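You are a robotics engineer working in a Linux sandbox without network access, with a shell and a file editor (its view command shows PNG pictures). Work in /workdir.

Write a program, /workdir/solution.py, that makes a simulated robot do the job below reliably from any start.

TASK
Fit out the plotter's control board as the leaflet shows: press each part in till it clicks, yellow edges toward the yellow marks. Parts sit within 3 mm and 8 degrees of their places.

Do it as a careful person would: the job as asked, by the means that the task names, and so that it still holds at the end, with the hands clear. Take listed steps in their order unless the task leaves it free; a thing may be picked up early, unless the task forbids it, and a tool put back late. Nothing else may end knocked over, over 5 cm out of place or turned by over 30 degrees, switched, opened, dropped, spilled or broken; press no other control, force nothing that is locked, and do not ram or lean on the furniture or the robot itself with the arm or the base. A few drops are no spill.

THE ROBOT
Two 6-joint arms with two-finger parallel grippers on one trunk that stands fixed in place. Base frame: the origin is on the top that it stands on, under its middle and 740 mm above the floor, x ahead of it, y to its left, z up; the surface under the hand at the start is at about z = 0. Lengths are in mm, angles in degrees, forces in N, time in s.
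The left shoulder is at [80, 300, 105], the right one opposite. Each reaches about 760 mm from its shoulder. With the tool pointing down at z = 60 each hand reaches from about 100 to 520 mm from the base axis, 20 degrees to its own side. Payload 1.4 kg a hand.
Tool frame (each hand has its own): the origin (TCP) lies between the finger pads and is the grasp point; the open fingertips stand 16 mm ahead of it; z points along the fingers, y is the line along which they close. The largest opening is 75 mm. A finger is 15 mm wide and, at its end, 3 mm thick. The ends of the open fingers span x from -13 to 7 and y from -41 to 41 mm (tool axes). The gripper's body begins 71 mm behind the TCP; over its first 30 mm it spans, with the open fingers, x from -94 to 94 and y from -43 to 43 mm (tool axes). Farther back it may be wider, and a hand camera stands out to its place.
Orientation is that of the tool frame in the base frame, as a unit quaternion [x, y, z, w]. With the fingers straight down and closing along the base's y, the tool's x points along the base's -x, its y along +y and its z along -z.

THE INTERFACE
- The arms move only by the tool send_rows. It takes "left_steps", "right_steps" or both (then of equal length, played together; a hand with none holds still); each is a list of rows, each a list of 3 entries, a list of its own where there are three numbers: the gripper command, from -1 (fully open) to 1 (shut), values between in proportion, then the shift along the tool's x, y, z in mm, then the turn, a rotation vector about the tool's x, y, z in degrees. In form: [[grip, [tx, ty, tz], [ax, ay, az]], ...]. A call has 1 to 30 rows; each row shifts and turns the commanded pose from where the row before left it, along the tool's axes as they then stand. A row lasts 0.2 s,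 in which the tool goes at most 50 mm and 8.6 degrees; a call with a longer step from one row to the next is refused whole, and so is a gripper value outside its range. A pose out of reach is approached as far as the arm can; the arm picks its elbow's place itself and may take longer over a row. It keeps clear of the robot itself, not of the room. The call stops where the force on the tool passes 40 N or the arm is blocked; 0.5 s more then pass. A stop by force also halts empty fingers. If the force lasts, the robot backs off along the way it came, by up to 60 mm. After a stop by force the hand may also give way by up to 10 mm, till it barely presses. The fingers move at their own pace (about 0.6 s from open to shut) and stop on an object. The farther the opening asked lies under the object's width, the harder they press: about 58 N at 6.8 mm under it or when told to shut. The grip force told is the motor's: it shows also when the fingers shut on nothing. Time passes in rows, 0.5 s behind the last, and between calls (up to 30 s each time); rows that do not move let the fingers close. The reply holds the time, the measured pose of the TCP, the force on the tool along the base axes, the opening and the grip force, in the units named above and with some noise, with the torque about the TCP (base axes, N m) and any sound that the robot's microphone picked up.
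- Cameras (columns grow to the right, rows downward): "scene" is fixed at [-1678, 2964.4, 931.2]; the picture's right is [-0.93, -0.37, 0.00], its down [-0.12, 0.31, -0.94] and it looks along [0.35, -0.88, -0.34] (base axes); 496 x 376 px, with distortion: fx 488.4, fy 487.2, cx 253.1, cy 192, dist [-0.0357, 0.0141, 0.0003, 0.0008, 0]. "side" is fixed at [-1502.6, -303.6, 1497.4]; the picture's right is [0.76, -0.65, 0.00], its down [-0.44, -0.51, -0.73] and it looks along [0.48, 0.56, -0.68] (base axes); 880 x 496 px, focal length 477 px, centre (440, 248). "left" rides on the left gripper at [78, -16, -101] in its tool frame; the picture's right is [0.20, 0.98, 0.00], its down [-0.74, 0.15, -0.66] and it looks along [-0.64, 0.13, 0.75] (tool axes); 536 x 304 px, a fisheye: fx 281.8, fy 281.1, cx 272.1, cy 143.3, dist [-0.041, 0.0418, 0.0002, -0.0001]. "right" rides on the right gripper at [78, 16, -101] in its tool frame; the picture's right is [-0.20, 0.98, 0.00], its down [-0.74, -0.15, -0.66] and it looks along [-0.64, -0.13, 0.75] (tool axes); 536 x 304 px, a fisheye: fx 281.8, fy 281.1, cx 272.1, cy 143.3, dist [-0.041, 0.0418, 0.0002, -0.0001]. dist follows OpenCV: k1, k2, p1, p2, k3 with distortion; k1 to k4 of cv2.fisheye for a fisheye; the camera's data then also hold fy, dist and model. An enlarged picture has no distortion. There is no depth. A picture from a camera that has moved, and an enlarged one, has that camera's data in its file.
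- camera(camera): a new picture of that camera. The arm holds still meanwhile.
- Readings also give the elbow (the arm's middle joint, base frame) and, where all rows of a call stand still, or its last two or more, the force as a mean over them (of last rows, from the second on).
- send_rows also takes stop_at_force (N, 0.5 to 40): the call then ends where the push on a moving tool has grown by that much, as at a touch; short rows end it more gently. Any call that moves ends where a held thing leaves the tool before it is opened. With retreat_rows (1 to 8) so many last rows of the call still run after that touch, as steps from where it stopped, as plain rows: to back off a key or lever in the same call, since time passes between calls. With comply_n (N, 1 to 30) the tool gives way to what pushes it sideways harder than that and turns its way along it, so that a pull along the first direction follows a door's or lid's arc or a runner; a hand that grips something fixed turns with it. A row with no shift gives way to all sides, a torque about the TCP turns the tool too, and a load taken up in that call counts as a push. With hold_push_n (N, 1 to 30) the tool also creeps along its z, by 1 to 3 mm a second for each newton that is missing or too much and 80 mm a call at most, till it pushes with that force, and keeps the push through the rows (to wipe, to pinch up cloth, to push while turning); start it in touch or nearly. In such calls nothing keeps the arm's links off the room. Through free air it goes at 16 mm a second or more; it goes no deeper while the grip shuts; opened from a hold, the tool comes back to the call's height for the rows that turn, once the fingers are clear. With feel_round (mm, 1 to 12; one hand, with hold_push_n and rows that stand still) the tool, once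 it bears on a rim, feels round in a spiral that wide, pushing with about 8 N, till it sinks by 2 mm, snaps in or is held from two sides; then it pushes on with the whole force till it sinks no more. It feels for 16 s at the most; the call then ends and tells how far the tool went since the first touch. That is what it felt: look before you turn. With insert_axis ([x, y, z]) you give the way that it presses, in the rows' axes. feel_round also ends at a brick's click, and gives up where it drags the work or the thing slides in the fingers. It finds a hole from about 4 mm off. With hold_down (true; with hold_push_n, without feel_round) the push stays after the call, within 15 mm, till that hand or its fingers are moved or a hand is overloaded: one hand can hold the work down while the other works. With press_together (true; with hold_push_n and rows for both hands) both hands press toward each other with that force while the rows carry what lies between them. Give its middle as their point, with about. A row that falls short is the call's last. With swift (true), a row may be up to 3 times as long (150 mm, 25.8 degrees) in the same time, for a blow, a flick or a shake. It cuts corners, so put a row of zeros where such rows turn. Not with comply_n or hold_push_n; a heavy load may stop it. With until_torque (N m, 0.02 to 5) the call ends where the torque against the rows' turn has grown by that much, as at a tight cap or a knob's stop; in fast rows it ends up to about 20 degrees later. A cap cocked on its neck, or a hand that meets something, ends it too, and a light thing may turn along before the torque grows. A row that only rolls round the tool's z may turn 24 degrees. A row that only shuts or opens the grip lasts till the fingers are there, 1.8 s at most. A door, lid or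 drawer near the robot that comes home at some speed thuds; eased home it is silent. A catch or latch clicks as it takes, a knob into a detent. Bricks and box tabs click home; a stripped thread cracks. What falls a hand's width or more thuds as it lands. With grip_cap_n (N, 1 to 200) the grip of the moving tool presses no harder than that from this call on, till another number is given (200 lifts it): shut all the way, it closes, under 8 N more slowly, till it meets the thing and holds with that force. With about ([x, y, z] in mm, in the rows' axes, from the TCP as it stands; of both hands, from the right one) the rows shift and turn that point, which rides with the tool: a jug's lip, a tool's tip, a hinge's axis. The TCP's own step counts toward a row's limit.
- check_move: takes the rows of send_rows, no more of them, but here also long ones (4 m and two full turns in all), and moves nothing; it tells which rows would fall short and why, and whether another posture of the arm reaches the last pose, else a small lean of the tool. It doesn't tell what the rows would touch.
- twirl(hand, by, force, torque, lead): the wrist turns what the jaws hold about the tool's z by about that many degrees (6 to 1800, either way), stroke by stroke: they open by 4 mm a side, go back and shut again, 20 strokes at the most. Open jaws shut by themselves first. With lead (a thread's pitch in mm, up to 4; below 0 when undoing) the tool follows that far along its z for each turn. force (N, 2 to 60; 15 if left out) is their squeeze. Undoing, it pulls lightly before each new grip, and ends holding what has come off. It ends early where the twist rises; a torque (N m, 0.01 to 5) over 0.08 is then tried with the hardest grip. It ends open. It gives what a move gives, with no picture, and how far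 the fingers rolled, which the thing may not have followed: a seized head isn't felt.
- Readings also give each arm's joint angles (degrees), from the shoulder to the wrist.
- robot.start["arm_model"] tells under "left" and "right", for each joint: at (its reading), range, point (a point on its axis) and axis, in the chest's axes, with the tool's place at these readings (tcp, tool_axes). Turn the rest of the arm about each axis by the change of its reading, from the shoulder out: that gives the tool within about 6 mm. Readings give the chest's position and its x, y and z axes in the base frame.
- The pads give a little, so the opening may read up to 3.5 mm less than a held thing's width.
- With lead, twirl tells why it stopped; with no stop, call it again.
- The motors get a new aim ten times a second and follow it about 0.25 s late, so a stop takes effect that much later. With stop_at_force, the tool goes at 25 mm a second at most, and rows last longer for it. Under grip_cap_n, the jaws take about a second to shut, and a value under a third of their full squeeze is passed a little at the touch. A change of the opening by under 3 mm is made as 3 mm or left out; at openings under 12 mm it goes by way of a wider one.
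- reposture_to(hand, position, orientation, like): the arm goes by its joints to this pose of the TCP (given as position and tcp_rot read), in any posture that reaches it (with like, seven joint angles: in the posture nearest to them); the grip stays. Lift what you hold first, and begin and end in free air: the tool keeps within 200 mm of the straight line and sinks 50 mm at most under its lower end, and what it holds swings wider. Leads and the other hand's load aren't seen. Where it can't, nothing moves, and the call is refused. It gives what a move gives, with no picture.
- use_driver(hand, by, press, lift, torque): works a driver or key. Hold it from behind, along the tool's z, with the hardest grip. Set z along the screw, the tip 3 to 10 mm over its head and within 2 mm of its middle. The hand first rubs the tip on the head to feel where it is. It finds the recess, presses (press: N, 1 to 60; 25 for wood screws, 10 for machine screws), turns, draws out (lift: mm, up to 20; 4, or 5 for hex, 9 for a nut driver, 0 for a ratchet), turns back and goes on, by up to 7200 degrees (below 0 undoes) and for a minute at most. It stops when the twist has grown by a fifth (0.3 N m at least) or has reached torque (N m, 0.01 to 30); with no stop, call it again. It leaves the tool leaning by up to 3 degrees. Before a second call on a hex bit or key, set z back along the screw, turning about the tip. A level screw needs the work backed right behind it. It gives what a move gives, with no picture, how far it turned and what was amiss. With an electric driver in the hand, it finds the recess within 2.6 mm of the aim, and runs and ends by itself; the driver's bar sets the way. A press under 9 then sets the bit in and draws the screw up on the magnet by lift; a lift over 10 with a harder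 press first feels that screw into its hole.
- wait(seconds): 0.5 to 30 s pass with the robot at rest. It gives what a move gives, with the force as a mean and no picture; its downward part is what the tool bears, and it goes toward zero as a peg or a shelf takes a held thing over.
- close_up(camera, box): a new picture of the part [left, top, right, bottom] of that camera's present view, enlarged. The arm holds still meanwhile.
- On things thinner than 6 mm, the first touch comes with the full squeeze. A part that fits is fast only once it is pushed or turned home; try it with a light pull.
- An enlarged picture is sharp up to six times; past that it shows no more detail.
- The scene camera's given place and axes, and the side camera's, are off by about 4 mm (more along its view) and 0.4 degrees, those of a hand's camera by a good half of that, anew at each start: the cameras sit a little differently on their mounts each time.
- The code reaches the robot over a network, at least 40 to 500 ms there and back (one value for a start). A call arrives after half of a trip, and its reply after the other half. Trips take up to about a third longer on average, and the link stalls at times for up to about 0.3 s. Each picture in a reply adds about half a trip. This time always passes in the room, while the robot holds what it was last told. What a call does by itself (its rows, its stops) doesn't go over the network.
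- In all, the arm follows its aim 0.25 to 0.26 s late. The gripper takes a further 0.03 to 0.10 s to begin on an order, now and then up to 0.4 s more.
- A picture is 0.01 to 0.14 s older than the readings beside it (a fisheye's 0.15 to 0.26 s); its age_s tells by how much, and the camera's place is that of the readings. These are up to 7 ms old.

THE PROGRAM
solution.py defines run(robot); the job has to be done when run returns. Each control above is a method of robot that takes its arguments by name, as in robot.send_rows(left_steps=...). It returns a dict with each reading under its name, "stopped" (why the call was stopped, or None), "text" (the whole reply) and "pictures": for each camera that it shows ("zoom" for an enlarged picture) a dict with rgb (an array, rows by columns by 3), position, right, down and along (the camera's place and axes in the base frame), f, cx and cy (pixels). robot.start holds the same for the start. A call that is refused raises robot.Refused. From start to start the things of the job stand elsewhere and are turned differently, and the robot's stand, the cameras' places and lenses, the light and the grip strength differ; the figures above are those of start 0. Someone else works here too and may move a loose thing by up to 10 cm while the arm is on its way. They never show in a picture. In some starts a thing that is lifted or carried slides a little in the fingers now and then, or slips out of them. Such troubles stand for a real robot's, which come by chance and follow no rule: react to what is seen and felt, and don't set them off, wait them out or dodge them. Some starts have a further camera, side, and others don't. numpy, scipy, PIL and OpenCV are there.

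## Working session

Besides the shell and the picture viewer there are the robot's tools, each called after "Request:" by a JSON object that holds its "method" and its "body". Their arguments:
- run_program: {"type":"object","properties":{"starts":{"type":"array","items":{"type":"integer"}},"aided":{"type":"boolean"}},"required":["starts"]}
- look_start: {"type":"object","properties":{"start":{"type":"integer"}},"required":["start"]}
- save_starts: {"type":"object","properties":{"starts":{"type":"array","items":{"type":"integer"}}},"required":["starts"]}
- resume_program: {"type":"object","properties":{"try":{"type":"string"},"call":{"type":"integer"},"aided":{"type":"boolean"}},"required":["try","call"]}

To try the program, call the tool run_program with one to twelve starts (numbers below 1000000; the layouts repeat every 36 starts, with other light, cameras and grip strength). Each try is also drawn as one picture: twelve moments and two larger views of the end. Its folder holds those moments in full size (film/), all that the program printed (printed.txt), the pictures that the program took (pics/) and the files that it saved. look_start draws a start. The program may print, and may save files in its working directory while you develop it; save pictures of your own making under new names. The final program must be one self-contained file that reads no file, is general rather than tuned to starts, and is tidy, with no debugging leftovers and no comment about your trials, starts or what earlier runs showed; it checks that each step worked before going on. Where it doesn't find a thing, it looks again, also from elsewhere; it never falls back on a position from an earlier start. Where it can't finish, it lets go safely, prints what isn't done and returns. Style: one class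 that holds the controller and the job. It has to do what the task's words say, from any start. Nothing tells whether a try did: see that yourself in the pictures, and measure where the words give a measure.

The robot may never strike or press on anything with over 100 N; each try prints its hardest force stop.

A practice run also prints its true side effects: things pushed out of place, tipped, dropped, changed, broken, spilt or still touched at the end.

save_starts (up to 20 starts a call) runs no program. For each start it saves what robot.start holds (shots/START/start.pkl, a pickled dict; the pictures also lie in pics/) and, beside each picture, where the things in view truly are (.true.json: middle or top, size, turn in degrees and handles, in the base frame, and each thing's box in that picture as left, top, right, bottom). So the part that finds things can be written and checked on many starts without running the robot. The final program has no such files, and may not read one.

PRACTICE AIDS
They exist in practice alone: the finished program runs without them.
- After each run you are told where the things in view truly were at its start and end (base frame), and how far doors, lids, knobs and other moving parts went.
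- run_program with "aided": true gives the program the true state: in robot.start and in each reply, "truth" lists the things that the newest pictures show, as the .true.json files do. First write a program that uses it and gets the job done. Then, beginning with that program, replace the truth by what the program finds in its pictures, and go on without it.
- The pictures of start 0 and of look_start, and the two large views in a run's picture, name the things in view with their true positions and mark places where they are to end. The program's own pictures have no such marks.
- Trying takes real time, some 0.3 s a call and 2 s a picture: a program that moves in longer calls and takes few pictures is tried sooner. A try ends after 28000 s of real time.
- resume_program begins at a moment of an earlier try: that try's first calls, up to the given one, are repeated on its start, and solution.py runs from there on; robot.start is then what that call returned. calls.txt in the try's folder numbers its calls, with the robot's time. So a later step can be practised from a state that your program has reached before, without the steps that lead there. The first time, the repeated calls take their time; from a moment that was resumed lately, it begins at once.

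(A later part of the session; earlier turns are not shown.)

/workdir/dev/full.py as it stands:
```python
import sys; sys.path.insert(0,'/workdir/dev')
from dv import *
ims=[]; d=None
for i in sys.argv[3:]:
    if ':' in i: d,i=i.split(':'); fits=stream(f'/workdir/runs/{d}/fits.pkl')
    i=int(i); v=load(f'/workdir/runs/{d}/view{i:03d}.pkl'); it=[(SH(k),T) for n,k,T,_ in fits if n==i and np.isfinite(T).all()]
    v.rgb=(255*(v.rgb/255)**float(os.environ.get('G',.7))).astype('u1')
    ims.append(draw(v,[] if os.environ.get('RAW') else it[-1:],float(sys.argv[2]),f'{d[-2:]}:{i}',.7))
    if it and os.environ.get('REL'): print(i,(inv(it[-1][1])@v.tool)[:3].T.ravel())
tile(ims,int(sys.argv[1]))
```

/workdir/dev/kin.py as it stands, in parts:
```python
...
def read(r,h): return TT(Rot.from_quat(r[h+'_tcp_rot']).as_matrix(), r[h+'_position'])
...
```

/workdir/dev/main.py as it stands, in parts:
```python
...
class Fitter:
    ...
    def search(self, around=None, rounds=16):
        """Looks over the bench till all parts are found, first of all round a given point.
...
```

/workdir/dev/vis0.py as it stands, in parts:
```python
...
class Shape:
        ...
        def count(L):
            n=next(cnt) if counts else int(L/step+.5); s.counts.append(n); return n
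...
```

```bash
cd /workdir/dev; grep -v "wait\|bear\|pokes\|track\|inspect\|fit b\|land" ../runs/047_start64/log.txt | grep -n "display\|knob\|SETBACK\|GAVE\|DONE" | cut -c1-180 | awk 'NR<14 || /knob|SETBACK.*stopped|GAVE|DONE/' | head -50; ls ../runs/047_start64 | grep -v "^view\|^state"; grep -c . ../runs/047_start56/log.txt; grep -B3 "did not shut" ../runs/047_start56/log.txt | grep "clasp w\|take" | cut -c1-150
```

```text
3:[66 c38 v16] examine [ 135. -223.   12.] ['knob'] best 1.14 knob [ 135 -228   12] up[-0.  0.  1.] low 3.2 y0.0 | d[22  3  3] tilt 0 yaw -23.0
5:[73 c42 v18]   study ok knob [ 133 -228   10] up[ 0. -0.  1.] low 1.3 y1.0 | d[20  3  1] tilt 0 yaw -23.0
11:[96 c56 v24] examine [ 369. -187.   12.] ['display', 'relay'] best 1.18 relay [ 366 -187   10] up[ 1. -0.  0.] low 2.2 y1.0 | d[20  7  2] tilt 90 yaw -64.0
32:[224 c107 v46] examine [63. -3. 12.] ['display'] best 0.45 NONE d[ 84 305   4] tilt 0 yaw 61.0
34:[246 c114 v49] examine [54. 15. 12.] ['display'] best 0.39 NONE d[ 75 323   4] tilt 0 yaw 61.0
36:[261 c120 v52] examine [ 54. -21.  12.] ['display'] best 0.20 NONE d[ 75 287   4] tilt 0 yaw 61.0
38:[279 c127 v55] examine [ -11. -313.   12.] ['display'] best 0.97 display [   2 -310   13] up[-0. -0.  1.] low 4.1 y1.0 | d[23 -2  5] tilt 0 yaw 61.0
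39:[301 c133 v57]   study ok display [   3 -308   12] up[-0. -0.  1.] low 3.0 y2.5 | d[24  0  4] tilt 0 yaw 61.0
59:[394 c190 v73] STEP 1 display cpu 90 real 834
60:[394 c190 v73]   shove display [   3 -308   12] up[-0. -0.  1.] low 3.0 y2.5 | d[24  0  4] tilt 0 yaw 61.0
61:[417 c196 v73]   SETBACK Setback('the display is out of reach') ['fetch', 'shove', 'best_push']
62:[417 c196 v73] STEP 1 display cpu 98 real 868
63:[417 c196 v73]   shove display [   3 -308   12] up[-0. -0.  1.] low 3.0 y2.5 | d[24  0  4] tilt 0 yaw 61.0
83:[475 c210 v73] GAVE UP 1
239:[1891 c1108 v244] STEP 11 knob cpu 313 real 2500
240:[1891 c1108 v244]   shove knob [ 133 -228   10] up[ 0. -0.  1.] low 1.3 y1.0 | d[20  3  1] tilt 0 yaw -23.0
241:[1931 c1125 v246] examine [ 105. -174.   11.] ['knob'] best 1.13 knob [ 115 -184   10] up[-0. -0.  1.] low 1.6 y0.0 | d[19  1  1] tilt 0 yaw -23.0
242:[1935 c1127 v247]   study ok knob [ 116 -185   10] up[-0. -0.  1.] low 1.0 y1.0 | d[20  0  1] tilt 0 yaw -23.0
243:[1935 c1127 v247] STEP 11 knob cpu 326 real 2548
244:[1935 c1127 v247]   take right knob [ 116 -185   10] up[-0. -0.  1.] low 1.0 y1.0 | d[20  0  1] tilt 0 yaw -23.0 w 19.0 cost 41 down -0.97
246:[1944 c1131 v248]   SETBACK Setback('the arm was stopped on its way') ['fetch', 'take', 'glide', 'follow']
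247:[1945 c1132 v248] STEP 11 knob cpu 329 real 2558
248:[1945 c1132 v248]   take right knob [ 115 -185   11] up[-0. -0.  1.] low 1.7 y1.0 | d[19  0  2] tilt 0 yaw -23.0 w 19.0 cost 36 down -0.96
250:[1951 c1136 v249]   SETBACK Setback('the arm was stopped on its way') ['fetch', 'take', 'glide', 'follow']
251:[1952 c1137 v249] STEP 11 knob cpu 331 real 2565
252:[1952 c1137 v249]   take right knob [ 115 -185   11] up[-0. -0.  1.] low 2.3 y1.0 | d[19  0  2] tilt 0 yaw -23.0 w 19.0 cost 25 down -1.00
254:[1959 c1141 v250]   SETBACK Setback('the arm was stopped on its way') ['fetch', 'take', 'glide', 'follow']
255:[1960 c1142 v250] STEP 11 knob cpu 334 real 2573
256:[1960 c1142 v250]   shove knob [ 116 -184   10] up[-0. -0.  1.] low 1.5 y1.0 | d[20  1  1] tilt 0 yaw -23.0
258:[1975 c1146 v250]   SETBACK Setback('the arm was stopped on its way') ['fetch', 'shove', 'travel', 'follow']
259:[1976 c1147 v250] STEP 11 knob cpu 341 real 2591
260:[1976 c1147 v250]   take right knob [ 116 -184   10] up[-0. -0.  1.] low 1.5 y1.0 | d[20  1  1] tilt 0 yaw -23.0 w 19.0 cost 30 down -0.97
262:[1984 c1151 v251]   SETBACK Setback('the arm was stopped on its way') ['fetch', 'take', 'glide', 'follow']
263:[1984 c1152 v251] STEP 11 knob cpu 344 real 2600
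264:[1984 c1152 v251]   take right knob [ 117 -183   10] up[0. 0. 1.] low 0.8 y1.0 | d[21  2  1] tilt 0 yaw -23.0 w 19.0 cost 23 down -1.00
266:[1991 c1156 v252]   SETBACK Setback('the arm was stopped on its way') ['fetch', 'take', 'glide', 'follow']
267:[1992 c1157 v252] STEP 11 knob cpu 347 real 2608
268:[1992 c1157 v252]   take right knob [ 115 -183   10] up[ 0. -0.  1.] low 0.7 y1.0 | d[19  2  1] tilt 0 yaw -23.0 w 19.0 cost 26 down -0.97
275:[2006 c1168 v254]   SETBACK Setback('the arm was stopped on its way') ['fetch', 'take', 'glide', 'follow']
276:[2009 c1170 v254] STEP 11 knob cpu 351 real 2625
277:[2009 c1170 v254]   shove knob [ 117 -182    9] up[0. 0. 1.] low 0.3 y1.0 | d[21  3  0] tilt 0 yaw -23.0
279:[2029 c1176 v255]   SETBACK Setback('the arm was stopped on its way') ['fetch', 'shove', 'descend', 'travel', 'follow']
280:[2030 c1178 v256] examine [ 110. -180.    8.] ['knob'] best 1.15 knob [ 116 -184    9] up[-0. -0.  1.] low -0.1 y0.0 | d[20  1  0] tilt 0 yaw -23.0
281:[2038 c1181 v257]   study ok knob [ 115 -183    9] up[0. 0. 1.] low 0.0 y1.0 | d[19  2  0] tilt 0 yaw -23.0
282:[2038 c1181 v257] STEP 11 knob cpu 364 real 2659
283:[2038 c1181 v257]   take right knob [ 115 -183    9] up[0. 0. 1.] low 0.0 y1.0 | d[19  2  0] tilt 0 yaw -23.0 w 19.0 cost 37 down -0.97
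285:[2053 c1186 v258]   SETBACK Setback('the arm was stopped on its way') ['fetch', 'take', 'glide', 'follow']
286:[2054 c1187 v258] STEP 11 knob cpu 366 real 2673
287:[2054 c1187 v258]   take right knob [ 114 -184   10] up[ 0. -0.  1.] low 1.1 y1.0 | d[18  1  1] tilt 0 yaw -23.0 w 19.0 cost 27 down -1.00
289:[2060 c1191 v259]   SETBACK Setback('the arm was stopped on its way') ['fetch', 'take', 'glide', 'follow']
calib.pkl
calls.txt
film
film.png
fits.pkl
log.txt
moves.pkl
pics
printed.txt
solution.py
start.pkl
survey.pkl
566
[966 c499 v127]     clasp w 9.1/8.0 now 16.4 ov 11.3 err [-0.  -0.9 -0.8] sag [-0.   0.  -0.2  0.   0.  -0.1]
[1003 c526 v131]     clasp w 39.2/29.5 now 39.2 ov 17.7 err [-6.9  3.7  2.8] sag [-0.3  0.5 -0.1  0.  -0.4 -0.2]
[1195 c670 v156]     clasp w 22.0/12.1 now 22.0 ov 9.7 err [ 5.3  3.3 -0.9] sag [ 0.3 -0.3  0.   1.   0.3 -0.1]
[1547 c937 v209]     clasp w 16.8/5.5 now 16.8 ov 4.7 err [ 1.5  0.2 -5.6] sag [ 0.3  0.2  0.1 -0.1  0.2  0. ]
[1574 c960 v213]     clasp w 16.8/5.5 now 16.8 ov 4.7 err [ 0.6  0.1 -4.9] sag [ 0.  -0.   0.  -0.1  0.   0. ]
[1608 c987 v217]     clasp w 16.8/5.5 now 16.8 ov 4.7 err [ 1.4  0.7 -4. ] sag [ 0.4  0.  -0.4  0.3  0.5  0.1]
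[1643 c1018 v221]     clasp w 0.0/5.5 now 12.9 ov 4.7 err [ 0.5  0.7 -3.8] sag [ 0.   0.7 -0.5  0.   0.   0. ]
[1672 c1043 v225]     clasp w 16.1/5.5 now 16.1 ov 4.7 err [ 0.   1.8 -5. ] sag [-0.1  0.3  0.  -0.3 -0.3  0. ]
[1702 c1067 v229]     clasp w 16.1/5.5 now 16.1 ov 4.7 err [-2.9 -0.6 -3.3] sag [-0.4  0.4 -0.  -0.2 -0.3  0. ]
[2086 c1361 v287]     clasp w 22.8/13.3 now 22.8 ov 8.2 err [-2.4  3.4 -4.8] sag [ 0.2  0.7  0.  -0.5  0.2  0. ]
```

```bash
cd /workdir/dev; sed -n '/^\[1935/,/^\[1992/p' ../runs/047_start64/log.txt | grep ">>\|check" | cut -c1-230 | head; sed -n '/^\[15[2-7]/p;/^\[1[67][0-9][0-9] /p' ../runs/047_start56/log.txt | grep "take\|clasp w\|hand_over\|>>" | cut -c1-170 | head -24;  python3 full.py 4 0.75 047_start64:55 57 248 250 047_start56:208 209 213 221
```

```text
[1943 c1131 v248]   >> right hand out of reach, approached as far as the arm can: row 3 (row 3: the arm would meet the robot's body; short by 10.0 mm and 0.0 degrees)
[1950 c1136 v249]   >> right hand out of reach, approached as far as the arm can: row 3 (row 3: the arm would meet the robot's body; short by 8.0 mm and 0.0 degrees)
[1958 c1141 v250]   >> right hand out of reach, approached as far as the arm can: row 2 (row 2: the arm would meet the robot's body; short by 7.0 mm and 0.0 degrees)
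[1972 c1146 v250]   >> right hand out of reach, approached as far as the arm can: row 11 (row 11: the arm would meet the robot's body; short by 8.0 mm and 2.0 degrees)
[1982 c1151 v251]   >> right hand out of reach, approached as far as the arm can: row 3 (row 3: the arm would meet the robot's body; short by 4.0 mm and 0.0 degrees)
[1990 c1156 v252]   >> right hand out of reach, approached as far as the arm can: row 2 (row 2: the arm would meet the robot's body; short by 7.0 mm and 0.0 degrees)
[1520 c915 v205]   hand_over left w 5.5 cost 22 angle 104 [ 22.  -2. 116.  21.  45.  96.]
[1547 c937 v209]     clasp w 16.8/5.5 now 16.8 ov 4.7 err [ 1.5  0.2 -5.6] sag [ 0.3  0.2  0.1 -0.1  0.2  0. ]
[1551 c939 v209]   SETBACK Setback('the fingers did not shut on the part') ['deliver', 'pass_on', 'hand_over', 'clasp']
[1551 c939 v209]   hand_over left w 5.5 cost 22 angle 104 [ 22.  -6. 102.  32.  58.  99.]
[1574 c960 v213]     clasp w 16.8/5.5 now 16.8 ov 4.7 err [ 0.6  0.1 -4.9] sag [ 0.  -0.   0.  -0.1  0.   0. ]
[1578 c962 v213]   SETBACK Setback('the fingers did not shut on the part') ['deliver', 'pass_on', 'hand_over', 'clasp']
[1578 c962 v213]   hand_over left w 5.5 cost 22 angle 104 [ 25.  10. 107.  16.  33.  80.]
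[1608 c987 v217]     clasp w 16.8/5.5 now 16.8 ov 4.7 err [ 1.4  0.7 -4. ] sag [ 0.4  0.  -0.4  0.3  0.5  0.1]
[1612 c989 v217]   SETBACK Setback('the fingers did not shut on the part') ['deliver', 'pass_on', 'hand_over', 'clasp']
[1612 c989 v217]   hand_over left w 5.5 cost 22 angle 105 [ 25.   4. 112.  13.  37.  87.]
[1643 c1018 v221]     clasp w 0.0/5.5 now 12.9 ov 4.7 err [ 0.5  0.7 -3.8] sag [ 0.   0.7 -0.5  0.   0.   0. ]
[1647 c1020 v221]   SETBACK Setback('the fingers did not shut on the part') ['deliver', 'pass_on', 'hand_over', 'clasp']
[1647 c1020 v221]   hand_over left w 5.5 cost 22 angle 105 [29.  5. 97. 32. 47. 83.]
[1672 c1043 v225]     clasp w 16.1/5.5 now 16.1 ov 4.7 err [ 0.   1.8 -5. ] sag [-0.1  0.3  0.  -0.3 -0.3  0. ]
[1677 c1045 v225]   SETBACK Setback('the fingers did not shut on the part') ['deliver', 'pass_on', 'hand_over', 'clasp']
[1677 c1045 v225]   hand_over left w 5.5 cost 22 angle 105 [ 28.  -0. 104.  24.  41.  86.]
[1702 c1067 v229]     clasp w 16.1/5.5 now 16.1 ov 4.7 err [-2.9 -0.6 -3.3] sag [-0.4  0.4 -0.  -0.2 -0.3  0. ]
[1706 c1069 v229]   SETBACK Setback('the fingers did not shut on the part') ['deliver', 'pass_on', 'hand_over', 'clasp']
[1731 c1085 v231]   take left fuse [150  39   4] up[ 0. -1.  0.] low 1.8 y1.0 | d[-9  1  2] tilt 87 yaw -54.0 w 18.2 cost 87 down -1.00
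[1751 c1100 v233]     clasp w 17.8/18.2 now 17.8 ov 4.7 err [-0.5 -0.6 -0.5] sag [ 0.   0.  -0.3  0.4  0.   0.1]
[1753 c1102 v234]   hand_over left w 5.5 cost 14 angle 89 [ 26. -10.  97.  46.  83.  95.]
[1774 c1120 v238]     clasp w 4.2/5.5 now 4.2 ov 5.7 err [ 0.  -0.2  0. ] sag [ 0.   0.   0.  -0.1  0.1  0. ]
```

View /tmp/a.png

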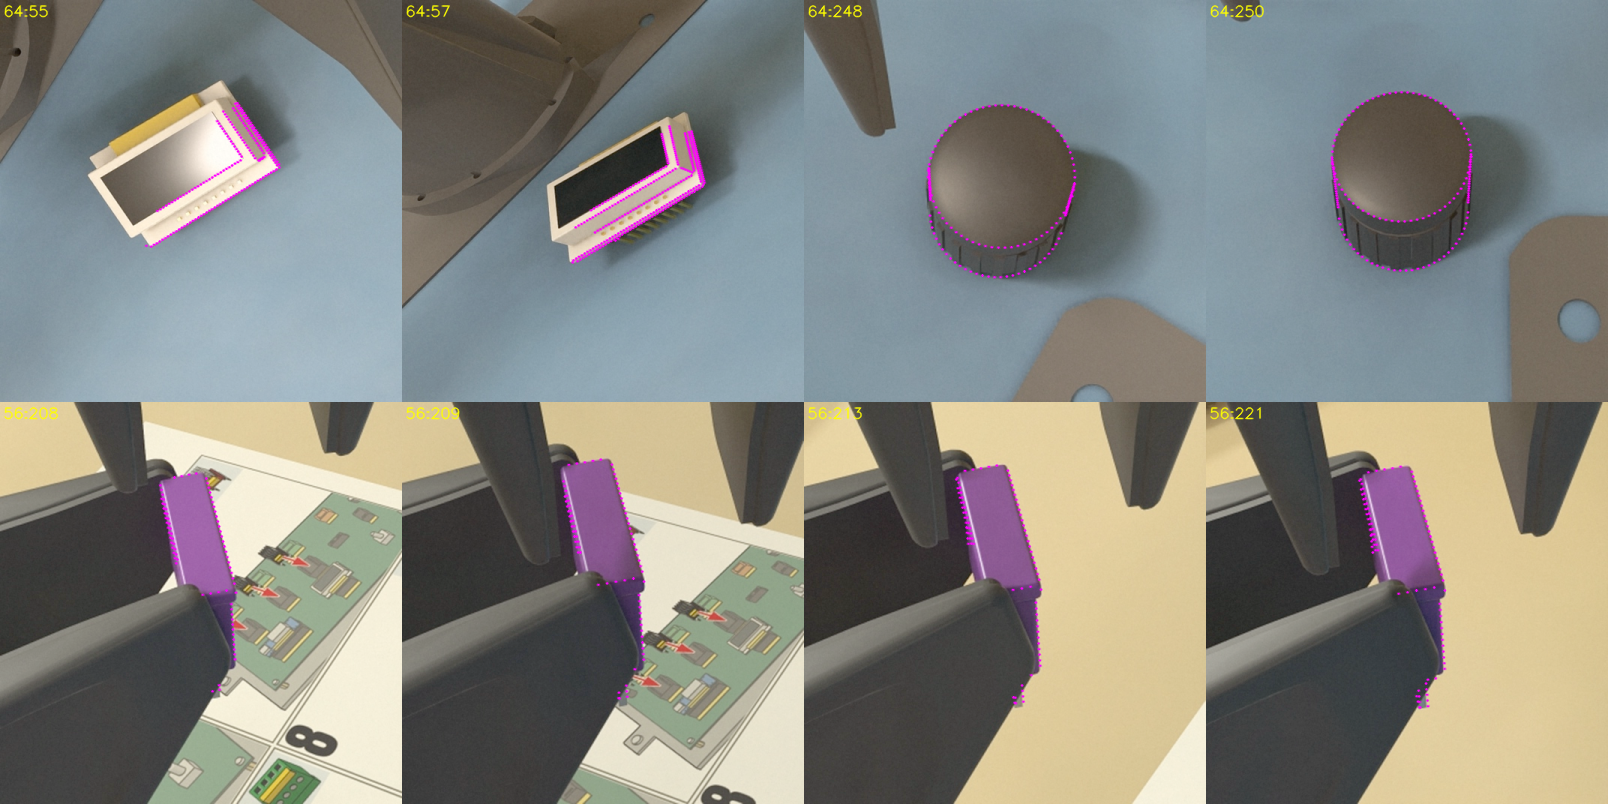

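```bash
cd /workdir; python3 - <<'E'
import glob,re,collections
R=collections.defaultdict(list)
for f in sorted(glob.glob('runs/04[0-7]_start*/log.txt')+glob.glob('runs/03[89]_start*/log.txt')):
    r,n=re.search(r'(\d+)_start(\d+)',f).groups(); t=open(f).read()
    if 'calibrated' not in t: r+='r'
    d=re.search(r'\[(\d+) .*DONE \[(.*)\]',t); last=re.findall(r'^\[(\d+) ',t,re.M)
    R[int(n)%36].append(f"{r}:{(str(len(d.group(2).split(',')))+'/12') if d else 'TU'}@{last[-1] if last else 0} sb{t.count('SETBACK')}")
for k in sorted(R): print(k,' | '.join(R[k]))
E
```

```text
0 041:12/12@2628 sb10
1 041:12/12@5524 sb7
2 041:TU@8052 sb3 | 047:TU@9196 sb12
3 041:11/12@4640 sb16 | 042:11/12@3457 sb13 | 043:TU@411 sb0 | 047:12/12@4876 sb8
4 038:TU@1345 sb2 | 040r:12/12@1410 sb6
5 041:12/12@6739 sb6
6 038:TU@1143 sb3 | 040r:12/12@1119 sb0
7 041:11/12@3172 sb11 | 042:TU@6863 sb9 | 047:12/12@3149 sb1
8 041:TU@343 sb0 | 042:12/12@6870 sb4
9 038:TU@1399 sb1 | 040r:11/12@1296 sb4 | 042:11/12@2308 sb13 | 043:TU@326 sb0 | 047:11/12@2506 sb11
10 041:TU@8177 sb9 | 042:12/12@7470 sb7
11 041:12/12@1835 sb3
12 038:TU@1262 sb4 | 040r:12/12@1506 sb2
13 038:TU@1583 sb11 | 039r:TU@0 sb0 | 040r:12/12@1692 sb8
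14 042:12/12@3577 sb7 | 043:TU@398 sb0
15 042:12/12@2926 sb7
16 038:TU@1311 sb4 | 040r:12/12@1428 sb2
17 042:12/12@8723 sb2
18 042:12/12@2716 sb2
19 042:TU@7536 sb28 | 043:TU@365 sb0 | 047:TU@8395 sb3
20 044:TU@21 sb0 | 047:12/12@2538 sb13
21 044:12/12@4896 sb2
22 044:12/12@2054 sb0
23 044:12/12@4107 sb11
24 044:12/12@8178 sb16 | 046r:TU@1829 sb6
25 044:9/12@6013 sb46 | 047:TU@8942 sb27
26 044:12/12@4796 sb4
27 044:12/12@7902 sb8
28 044:11/12@6867 sb19 | 047:10/12@2090 sb23
29 044:12/12@1332 sb1
30 044:12/12@1511 sb3
31 044:12/12@3377 sb6
32 047:12/12@1574 sb3
33 047:11/12@4986 sb31
34 047:12/12@6521 sb5
35 047:12/12@4903 sb8
```

```bash
cd /workdir; cat src/i_jam.py src/p_stuck.py
```

```text
# ---------------------------------------------------------------- parts whose prongs are jammed through the board

HALF_BOARD = np.array([112.5, 75])
STROKE = 5


def prongs(kind):
    """The corners of what a part plugs in with, at the height of its shoulder."""
    row = KINDS[kind]
    return np.concatenate([grid(span(x, w - .8), span(y, d - .8), (row.shoulder,)) for x, y, w, d in row.slots or [(0, 0, *row.size)]])


def way_out(kind, T):
    """How far a part at T in the board's frame has to slide till its prongs are clear of the board."""
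    corners = carry(T, prongs(kind))[..., :2]
    return np.minimum(HALF_BOARD - corners.min(-2), HALF_BOARD + corners.max(-2)).min(-1)


def contour(shape):
    """Points round a shape as seen from above."""
    low, high = shape.low.min(0), shape.high.max(0)
    xs, ys = (np.linspace(low[k], high[k], int(high[k] - low[k])) for k in (0, 1))
    return np.r_[grid(xs, ys[[0, -1]], (0,)), grid(xs[[0, -1]], ys, (0,))]


def gap_map(solids, height):
    """The gap from the solids at each millimetre of the board's frame, at one height."""
    return gap(grid(np.arange(-160, 162.), np.arange(-130, 132.), (height,)), solids).reshape(322, 262)


def look_up(image, points):
    return sample(image, points[..., 1::-1].reshape(-1, points.shape[-2], 2) + (130, 160)).reshape(points.shape[:-1])


def tightness(space):
    return np.maximum(2 - space, 0) ** 2.5 / 5


def tipping(kind, T):
    """How badly a part tips and catches at the board's edge, as a narrow one does that lies broadside to it."""
    inside = (HALF_BOARD - np.abs(T[..., :2, 3])).min(-1)
    return (inside < 9) * np.maximum(min(prongs(kind)[:, :2].max(), 9.5) + inside - way_out(kind, T), 0) ** 2 / 4


def ways_left(kind, obstacles):
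    """A look-up of how far a part still has to slide and turn from some poses. Bad places count as longer."""
    shape, places, turns = part_shape(kind), grid(np.arange(-160, 162., 2), np.arange(-130, 132., 2), (0,)), turn(2, np.arange(0, 180, 7.5))
    covered = (np.abs(carry(inv(turns), grid(*[np.arange(-30, 31.)] * 2, (0,)))) <= shape.high.max(0)).all(2).astype('u1')
    space = np.array([cv2.erode(obstacles, cover.reshape(61, 61)).reshape(161, 2, 131, 2).max((1, 3)) for cover in covered])
    out, tip = (np.array([measure(kind, shift(places) @ T) for T in turns], 'f4').reshape(space.shape) for measure in (way_out, tipping))
    left, drag = np.float32(999) * (out > 0), 1 + tightness(space) + tip
    moves = [(step, np.float32(norm(step * (.12 * shape.radius, 2, 2))) * drag)
             for step in grid(*[(-1, 0, 1)] * 3) if 0 < np.abs(step) @ (2, 1, 1) <= 2]
    for _ in range(90):
        for step, length in moves:
            np.minimum(left, np.roll(left, step, (0, 1, 2)) + length, out=left)
    return lambda poses: map_coordinates(left, [twist(poses)[:, 2] / 7.5, *((poses[:, :2, 3] + (159.5, 129.5)) / 2).T], order=1, mode='grid-wrap')


def strokes(kind, T, obstacles, sockets):
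    """The ways to slide a jammed part a little with one finger while the other bears on a socket: their frames
    with y along the push, the places of the socket's wall and the part's back along that, and their risks."""
    angles, asides = grid(np.arange(0, 360, 7.5), (0, -4.5, 4.5, -11, 11, -17, 17)).T
    lines = shift(*T[:2, 3], 0) @ turn(2, angles) @ shift(np.outer(asides, X))
    points = carry(inv(lines) @ T, contour(part_shape(kind)))
    back, front = (s * np.where(np.abs(points[..., 0]) < 8, s * points[..., 1], 99).min(1) for s in (1, -1))
    free = look_up(obstacles, carry(lines @ shift(np.outer(back, Y)), grid((-7, -3.5, 0, 3.5, 7), (-7, -4, -1, 2), (0,)))).min(1) > .2
    k = np.nonzero(free & (np.abs(points[..., 0]).min(1) < 1))[0]
    if len(k):
        lines, asides, back, front, places = lines[k], asides[k], back[k], front[k], np.arange(-80., 80)
        strip = carry(lines @ shift(np.outer(back, Y)), grid((-8, -5, -2, 2, 5, 8), places, (0,)))
        blocked, firm = ((look_up(image, strip) < .2).reshape(len(lines), 6, -1) for image in (obstacles, sockets))
        clear, places = ~np.lib.stride_tricks.sliding_window_view(blocked.any(1), 7, 1).any(2), places[3:-7]
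        wall = blocked.any(1)[:, 3:-7] & clear[:, 4:] & firm[:, 2:4].any(1)[:, :-10]
        wall &= (places < -12) & (places > STROKE - 78) | (places > (front - back + STROKE)[:, None]) & (places < 68)
        brace = back + .5 + places[np.where(wall, np.abs(places), 99).argmin(1)]
        fingers = lines @ shift(np.array([[brace + 5, brace + 7.5], [back - 5, back - 7.5]])[..., None] * Y)
        space = np.max([look_up(obstacles, carry(fingers, grid(s * np.linspace(-10.4, 8.3, 5), (-2.2, 2.2), (0,)))).min(-1).max(1).min(0)
                        for s in (1, -1)], 0)
        slant = np.abs((inv(lines) @ T)[:, 0, :2]).min(1)
        risk = np.abs(asides) ** .5 / 2 + 12 * np.maximum(slant - .45, 0) + 2.5 * np.maximum(1.2 - space, 0) ** 2
        if wall.any():
            return some(Record(line=lines, brace=brace, back=back, risk=risk), wall.any(1))
    return None


def slid(kind, T, lines, obstacles):
    """Where strokes along some lines take a part, and by how much it is held back."""
    rim, spread = contour(part_shape(kind)), max((prongs(kind)[:, :2] ** 2).sum(1).mean(), 100)

    def pushed(poses, point, direction, distance):
        lever = np.cross(point - poses[:, :3, 3], direction)[:, 2]
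        distance = distance / (1 + lever ** 2 / spread)
        return (shift(poses[:, :3, 3] + distance[:, None] * direction) @ turn(2, np.degrees(distance * lever / spread))
                @ pose(poses[:, :3, :3]))

    poses, hindrance = np.array([T] * len(lines)), 0
    for _ in range(STROKE):
        points = carry(inv(lines) @ poses, rim)
        depth = np.where(np.abs(points[..., 0]) < 6.5, points[..., 1], 99)
        contact = np.exp((depth.min(1, keepdims=True) - depth) / .3)
        poses = pushed(poses, lines[:, :3, 3] + lines[:, :3, 0] * np.average(points[..., 0], 1, contact)[:, None], lines[:, :3, 1], 1)
        for _ in range(2):
            points = carry(poses, rim)
            point = points[np.arange(len(points)), look_up(obstacles, points).argmin(1)]
            gaps = look_up(obstacles, point[:, None] + [0 * X, X, Y, Z, -X, -Y, -Z])
            depth = np.maximum(-gaps[:, 0], 0)
            poses, hindrance = pushed(poses, point, unit(gaps[:, 1:4] - gaps[:, 4:]), depth), hindrance + depth
    return poses, hindrance + STROKE * (tightness(look_up(obstacles, carry(poses, rim)).min(1)) + tipping(kind, poses) / 2)


def likeness(lines, others):
    """For each stroke, roughly how many of some others are the same."""
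    change = lines[:, None] - others
    return np.exp(-.5 * (norm(change[..., :2, 3]) / 2) ** 2 - .5 * (norm(change[..., :2, 1]) / .2) ** 2).sum(1)


def first_strokes(kind, T, solids, tried):
    """Yields strokes that begin a short way to the board's edge, the best first, and at last those that only lead some way there.
    Strokes that were tried count as longer."""
    board, obstacles = board_shape(), gap_map(solids, 2.4)
    tall = (board.high[:, 2] > 7) & (board.low[:, 2] == 0) & (board.axis < 0)
    sockets, remaining = gap_map([*map(cuboid, board.low[tall], board.high[tall])], 3), ways_left(kind, obstacles)
    queue, known, dead_ends, count = [(0, 0, 0, T, None)], set(), [], itertools.count(1)
    while queue and len(dead_ends) < 2500:
        outlook, cost, _, T, first = heapq.heappop(queue)
        key = (*np.round(T[:2, 3] / 2.5), round(twist(T)[2] % 180 / 10))
        if first and way_out(kind, T) < 0:
            yield first
            queue, known = [entry for entry in queue if entry[4] is not first], set()
            heapq.heapify(queue)
        elif key not in known:
            known.add(key)
            dead_ends += [(outlook - cost / 2, first)] if first else []
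            options = strokes(kind, T, obstacles, sockets)
            if options:
                options.end, hindrance = slid(kind, T, options.line, obstacles)
                costs = (cost + STROKE + np.minimum(way_out(kind, options.end), 0) + options.risk + 2 * hindrance
                         + 12 * likeness(options.line, tried))
                for k, outlook in enumerate(costs + 2 * remaining(options.end)):
                    heapq.heappush(queue, (outlook, costs[k], next(count), options.end[k], first or some(options, k)))
    yield from {id(first): first for _, first in sorted(dead_ends, key=lambda entry: entry[0])}.values()
    # ------------------------------------------------------------ parts that are stuck

    def jammed(self, part):
        """Whether a loose part stands with its prongs through the board."""
        T = inv(self.board) @ part.T
        return T[2, 2] > .9 and T[2, 3] < -3 and way_out(part.kind, T) > -1 - 3 * (self.setbacks % 2) and part.kind != 'knob'

    def sight_jam(self, hand, part):
        """Finds a jammed part anew. Returns the board's place as this hand finds it, and the part's place on it."""
        T = inv(self.board) @ part.T
        view, board = self.sight_socket(hand, T)
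        found = rated(part.shape, self.on_board(view, board, part), board @ T, 2.5, 4)
        part.sure = found.good
        if not found.good:
            raise Setback('the part is not where it was')
        sight, depth = carry(found.T, part.shape.centre) - view.eye[:3, 3], carry(inv(board) @ found.T, prongs(part.kind))[:, 2].min()
        T = inv(board) @ shift(sight * (-.8 - depth) / sight[2]) @ found.T
        part.T = self.board @ T
        return board, shift(*T[:2, 3], 0) @ turn(2, twist(T)[2])

    def stroke_grip(self, stroke):
        """The hand, its pose in the board's frame and its opening for a stroke; None where neither hand has room."""
        rolls, brace_play, back_play = grid((0, 180), (0, 2.5), (0, 2.5)).T
        way, inset = np.sign(stroke.back - stroke.brace), 7.5 if stroke.brace < stroke.back else 2.5
        ends = np.array([stroke.brace + inset + brace_play, stroke.back - inset - back_play])
        tools = stroke.line @ shift(np.outer(ends.mean(0), Y) + (TIP + .8) * Z) @ turn(2, rolls) @ turn(0, 180) @ shift(1.5 * X)
        widths, options = np.clip(way * (ends[1] - ends[0]), 0, OPEN), []
        for hand in SIDE:
            joints = backward(self.arm[hand], np.array([shift(0, 0, rise) @ self.board @ tools for rise in (0, HOVER)]))
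            reach, space = slack(self.arm[hand], joints).min(0), room(hand, shift(2.5 * Z) @ self.board @ tools, widths, self.things())
            cost = 60 / reach - 15 * np.minimum(space, 3) + self.effort(hand, joints[1]) + (brace_play + back_play) / 2
            options += [(cost[k], hand, tools[k], widths[k]) for k in np.nonzero((reach > 2) & (space > -1.5))[0]]
        return min(options, key=lambda option: option[0])[1:] if options else None

    def next_stroke(self, part, T):
        """The best stroke that a hand has room for, with that hand's grip."""
        solids = np.r_[board_shape().solids, placed(inv(self.board), self.lying(part))]
        for stroke in first_strokes(part.kind, T, solids, self.strokes):
            self.strokes = np.r_[self.strokes, [stroke.line]]
            grip = self.stroke_grip(stroke)
            if grip:
                return stroke, *grip
        self.strokes = self.strokes[:0]
        raise Setback(f'the {part.kind} is jammed in the board')

    def ease(self, part):
        """Slides a jammed part a little toward the board's edge. It yields only slowly, to the fingers' steady force."""
        board, T = self.sight_jam(self.face(middle(part)), part)
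        stroke, hand, tool, width = self.next_stroke(part, T)
        way, length = np.sign(stroke.back - stroke.brace), STROKE + 4 * (way_out(part.kind, stroke.end) < 3)
        self.park(OTHER[hand])
        self.set_width(hand, width)
        self.travel(hand, backward(self.arm[hand], shift(0, 0, HOVER) @ board @ tool))
        self.glide(hand, shift(0, 0, 24) @ board @ tool)
        tool = self.sight_socket(hand, T)[1] @ tool
        self.glide(hand, shift(0, 0, 20) @ tool, 8, .5)
        self.glide(hand, tool, 4, .5)
        if self.tool(hand)[2, 3] > tool[2, 3] + 4:
            raise Setback('the fingers do not get down beside the part')
        joints, force = self.joints(hand), -(12 if way > 0 else 4) * Z
        aim = np.clip(abs(stroke.back - stroke.brace) - 4.5 + way * (length + 5), 0, OPEN)
        self.bear(hand, joints, .9 * force, 3)
        self.grip[hand] = float(1 - 2 * aim / OPEN)
        self.bear(hand, joints, force)
        self.wait(2)
        gaps = [self.width(hand)]
        while abs(gaps[-1] - gaps[0]) < length and abs(gaps[-1] - aim) > 2 and not self.readings['stopped']:
            if len(gaps) > 4 and abs(gaps[-1] - gaps[-5]) < .3:
                break
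            self.wait(30)
            gaps.append(self.width(hand))
        self.anchor(hand)
        self.set_width(hand, max(gaps[-1] - 6 * way, 0))
        part.T, part.sure = shift(abs(gaps[-1] - gaps[0]) * (self.board @ stroke.line)[:3, 1]) @ part.T, abs(gaps[-1] - aim) > 2
        self.lift(hand, HOVER)
        if abs(gaps[-1] - gaps[0]) < 1.5:
            raise Setback(f'the {part.kind} does not yield')
        self.setbacks = 0

    def holder_of(self, part):
        """The pose of the holder that an upright part has its prongs in, if any."""
        if part.T[2, 2] > .9 and 3 < part.T[2, 3] < 15.5 and part.kind != 'knob':
            return next((T for T in self.holders.values() if (np.abs(carry(inv(T), middle(part))[:2]) < (100, 72)).all()), None)

    def unnest(self, part):
        """Where a part that was just grasped has its prongs in a holder, draws it out while the other hand holds that down."""
        hand, other, joints, holder = part.hand, OTHER[part.hand], self.joints(part.hand), self.holder_of(part)
        if holder is None:
            return
        self.set_width(other, 0)
        spots = self.random.uniform((-80, -52, 5), (80, 52, 5), (6000, 3))
        k, tools, postures = self.pokes(other, carry(holder, spots), 55, self.things())
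        offsets = (spots[k] - carry(inv(holder), middle(part)))[:, :2]
        lever = (((88, 60) - spots[k, :2] * np.sign(offsets)) / np.abs(offsets)).min(1)
        pushes = np.minimum(strength(self.arm[other], postures), 28)
        pulls = np.minimum(pushes * lever / (1 + lever), .7 * strength(self.arm[hand], joints)).clip(8, 18)
        best, height = np.argmax(pushes * lever / (1 + lever)), self.tool(hand)[2, 3]
        self.descend(other, tools[best], 1.5)
        self.bear(other, self.joints(other), -pushes[best] * Z, 3)
        for count in range(1, 130):
            force = min(4 * count, pulls[best])
            if force > 4 * count - 4:
                self.bear(hand, joints, force * Z, 4)
            else:
                self.wait(30)
            free = self.tool(hand)[2, 3] - height > 5 + .3 * force
            if free:
                break
        self.bear(hand, self.joints(hand) if free else joints, np.zeros(3))
        self.bear(other, postures[best], np.zeros(3))
        self.lift(other, HOVER)
        if not free:
            raise Setback(f'the {part.kind} is jammed in its holder')
```

```bash
cd /workdir; grep "jam \|stroke\|SETBACK\|confirm\|TIME\|take" runs/047_start55/log.txt | cut -c1-150 | awk '{printf "%s\n",$0}' | sed 's/fit 0.*n[0-9]* //' | tail -64
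```

```text
[929 c204 v74]   jam stepper [-22.  -59.3] 131 out 26.8 d[6 2 1] tilt 0 yaw 41.0
[929 c204 v74]     stroke [ 0.3 -1. ] brace -54.5 back -10.0 ('left', np.float64(27.0))
[1233 c237 v76]   jam stepper [-20.9 -63.7] 130 out 22.3 d[7 2 1] tilt 0 yaw 40.0
[1233 c237 v76]     stroke [ 0.3 -1. ] brace -57.8 back -11.3 ('left', np.float64(29.0))
[1530 c263 v78]   jam stepper [-19.8 -67.6] 129 out 18.4 d[6 2 1] tilt 0 yaw 39.0
[1530 c263 v78]     stroke [ 0.3 -1. ] brace -63.4 back -9.9 ('left', np.float64(36.0))
[1828 c291 v80]   jam stepper [-18.8 -71.9] 129 out 14.1 d[6 2 1] tilt 0 yaw 39.0
[1828 c291 v80]     stroke [ 0.3 -1. ] brace -66.7 back -11.2 ('left', np.float64(38.0))
[2128 c327 v84]   jam stepper [-16.7 -77.9] 117 out 7.3 d[6 2 1] tilt 1 yaw 27.0
[2128 c327 v84]     stroke [ 0.1 -1. ] brace -73.2 back -10.7 ('left', np.float64(45.0))
[2188 c345 v86]   jam stepper [-57.9  -2.1] -138 out 65.7 d[6 3 1] tilt 0 yaw 133.0
[2188 c345 v86]     stroke [ 0.4 -0.9] brace -48.7 back -12.2 ('left', np.float64(21.5))
[2513 c370 v88]   jam stepper [-56.2  -6.7] -141 out 67.2 d[6 3 1] tilt 0 yaw 130.0
[2513 c370 v88]     stroke [-0.5 -0.9] brace -51.3 back -10.8 ('left', np.float64(23.0))
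[2841 c398 v90]   jam stepper [-58.  -11.2] -136 out 65.7 d[6 3 1] tilt 0 yaw 134.0
[2841 c398 v90]     stroke [-0.5 -0.9] brace 49.2 back -10.3 ('left', np.float64(67.0))
[3137 c424 v92]   jam stepper [-59.9 -15.4] -129 out 63.9 d[5 3 1] tilt 0 yaw 142.0
[3137 c424 v92]     stroke [-1.  -0.3] brace -63.7 back -7.2 ('left', np.float64(41.5))
[3560 c455 v94]   jam stepper [-62.  -17.3] -122 out 61.9 d[5 3 1] tilt 0 yaw 147.0
[3560 c455 v94]     stroke [-0.9 -0.5] brace -22.6 back -7.1 ('left', np.float64(0.0))
[3831 c485 v96]   jam stepper [-63.4 -18.9] -121 out 60.4 d[6 3 1] tilt 0 yaw 149.0
[3831 c485 v96]     stroke [-1.   0.1] brace -63.9 back -12.4 ('left', np.float64(36.5))
[4131 c514 v98]   jam stepper [-67.8 -18.4] -119 out 56.0 d[5 3 1] tilt 0 yaw 151.0
[4131 c514 v98]     stroke [-1.   0.1] brace -68.8 back -12.3 ('left', np.float64(41.5))
[4428 c542 v100]   jam stepper [-72.6 -17.7] -117 out 51.1 d[6 3 1] tilt 0 yaw 154.0
[4428 c542 v100]     stroke [-1.  -0.1] brace -74.3 back -12.8 ('left', np.float64(46.5))
[4754 c570 v102]   jam stepper [-77.4 -18.3] -116 out 46.3 d[5 3 1] tilt 0 yaw 153.0
[4754 c570 v102]     stroke [-1.   0.1] brace -77.7 back -12.2 ('left', np.float64(50.5))
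[5050 c596 v104]   jam stepper [-82.  -17.8] -114 out 41.7 d[6 3 1] tilt 0 yaw 156.0
[5050 c596 v104]     stroke [-1.  -0.1] brace -83.2 back -12.7 ('left', np.float64(53.0))
[5468 c626 v106]   jam stepper [-86.6 -18.4] -113 out 37.0 d[5 3 1] tilt 0 yaw 157.0
[5468 c626 v106]     stroke [-1.  -0.3] brace -44.3 back -12.8 ('left', np.float64(16.5))
[5800 c659 v108]   jam stepper [-91.5 -19.7] -114 out 32.2 d[6 3 1] tilt 0 yaw 156.0
[5800 c659 v108]     stroke [-1.  -0.3] brace -49.3 back -12.8 ('left', np.float64(21.5))
[6131 c691 v110]   jam stepper [-96.3 -21.2] -116 out 27.4 d[5 3 1] tilt 0 yaw 154.0
[6131 c691 v110]     stroke [-1.  -0.3] brace -54.3 back -12.8 ('left', np.float64(26.5))
[6452 c714 v112]   jam stepper [-101.2  -22.6] -117 out 22.6 d[5 3 1] tilt 0 yaw 152.0
[6452 c714 v112]     stroke [-1.  -0.3] brace -59.2 back -12.7 ('left', np.float64(31.5))
[6781 c743 v114]   jam stepper [-105.9  -23.9] -119 out 17.9 d[5 3 1] tilt 0 yaw 151.0
[6781 c743 v114]     stroke [-0.8 -0.6] brace -26.3 back -9.8 ('left', np.float64(0.0))
[7054 c772 v116]   jam stepper [-108.3  -27.3] -121 out 15.5 d[5 3 1] tilt 0 yaw 149.0
[7054 c772 v116]     stroke [-1.   0.1] brace -22.3 back -9.8 ('left', np.float64(0.0))
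[7323 c799 v118]   jam stepper [-112.7  -27.2] -117 out 11.0 d[5 3 1] tilt 1 yaw 153.0
[7323 c799 v118]     stroke [-0.9  0.4] brace -26.3 back -10.8 ('left', np.float64(0.0))
[7593 c828 v120]   jam stepper [-116.4  -26.4] -113 out 7.1 d[5 3 1] tilt 2 yaw 158.0
[7593 c828 v120]     stroke [-1.  0.] brace -29.9 back -12.4 ('left', np.float64(2.5))
[7732 c852 v122]   SETBACK Setback('the part is not where it was') ['ease', 'sight_jam']
[7747 c861 v127]   take left controller [420 283   8] up[ 0. -0.  1.] low -2.2 y2.5 | d[ 6  6 -1] tilt 0 yaw 147.0 w 11.9 cost 23 down -1.00
[7802 c904 v136]   confirm 0 True d[5 3 0] tilt 1 yaw -90.0
[7802 c904 v136]   take left display [302 -56  17] up[ 0.  -0.2  1. ] low 6.9 y2.5 | d[6 2 2] tilt 9 yaw -103.0 w 36.3 cost 22 down -0.99
[7868 c960 v145]   confirm 1 True d[7 3 0] tilt 0 yaw -90.0
[7868 c960 v145]   take left stepper [191 197  24] up[ 0.1 -0.   1. ] low 11.0 y2.5 | d[-5  0  1] tilt 5 yaw 26.0 w 13.6 cost 16 down -1.00
[7878 c965 v146]   SETBACK Setback('the part is not where it was') ['fetch', 'take', 'track']
[7888 c970 v148]   take left stepper [164 197   9] up[ 1.  -0.  -0.1] low 1.5 y2.5 | d[7 4 2] tilt 97 yaw -174.0 w 13.6 cost 109 down -0.93
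[8020 c1068 v167]   confirm 2 True d[5 3 1] tilt 0 yaw -90.0
[8020 c1068 v167]   take left stepper [449 356  11] up[-0.  0. -1.] low -1.6 y2.5 | d[ 5  4 -2] tilt 180 yaw -28.0 w 20.5 cost 128 down -0.87
[8141 c1167 v182]   confirm 3 True d[6 3 0] tilt 2 yaw -89.0
[8141 c1167 v182]   take left stepper [237 344   8] up[-1.   0.  -0.1] low 0.7 y2.5 | d[-3 -2 -4] tilt 98 yaw -149.0 w 20.5 cost 103 down -0.99
[8194 c1209 v189]   SETBACK Setback('the fingers did not shut on the part') ['deliver', 'pass_on', 'hand_over', 'clasp']
[8249 c1260 v200]   confirm 4 True d[7 3 1] tilt 1 yaw -90.0
[8296 c1285 v204]   take left fuse [100 470   4] up[ 0. -1.  0.] low 1.1 y1.0 | d[3 3 2] tilt 87 yaw 14.0 w 18.2 cost 95 down -1.00
[8372 c1351 v218]   confirm 5 True d[7 3 1] tilt 0 yaw -90.0
[8372 c1351 v218]   take right relay [189 -42  11] up[ 1. -0. -0.] low 3.5 y2.5 | d[10  3  3] tilt 90 yaw -78.0 w 22.2 cost 48 down -1.00
[8395 c1368 v221] TIME UP
```

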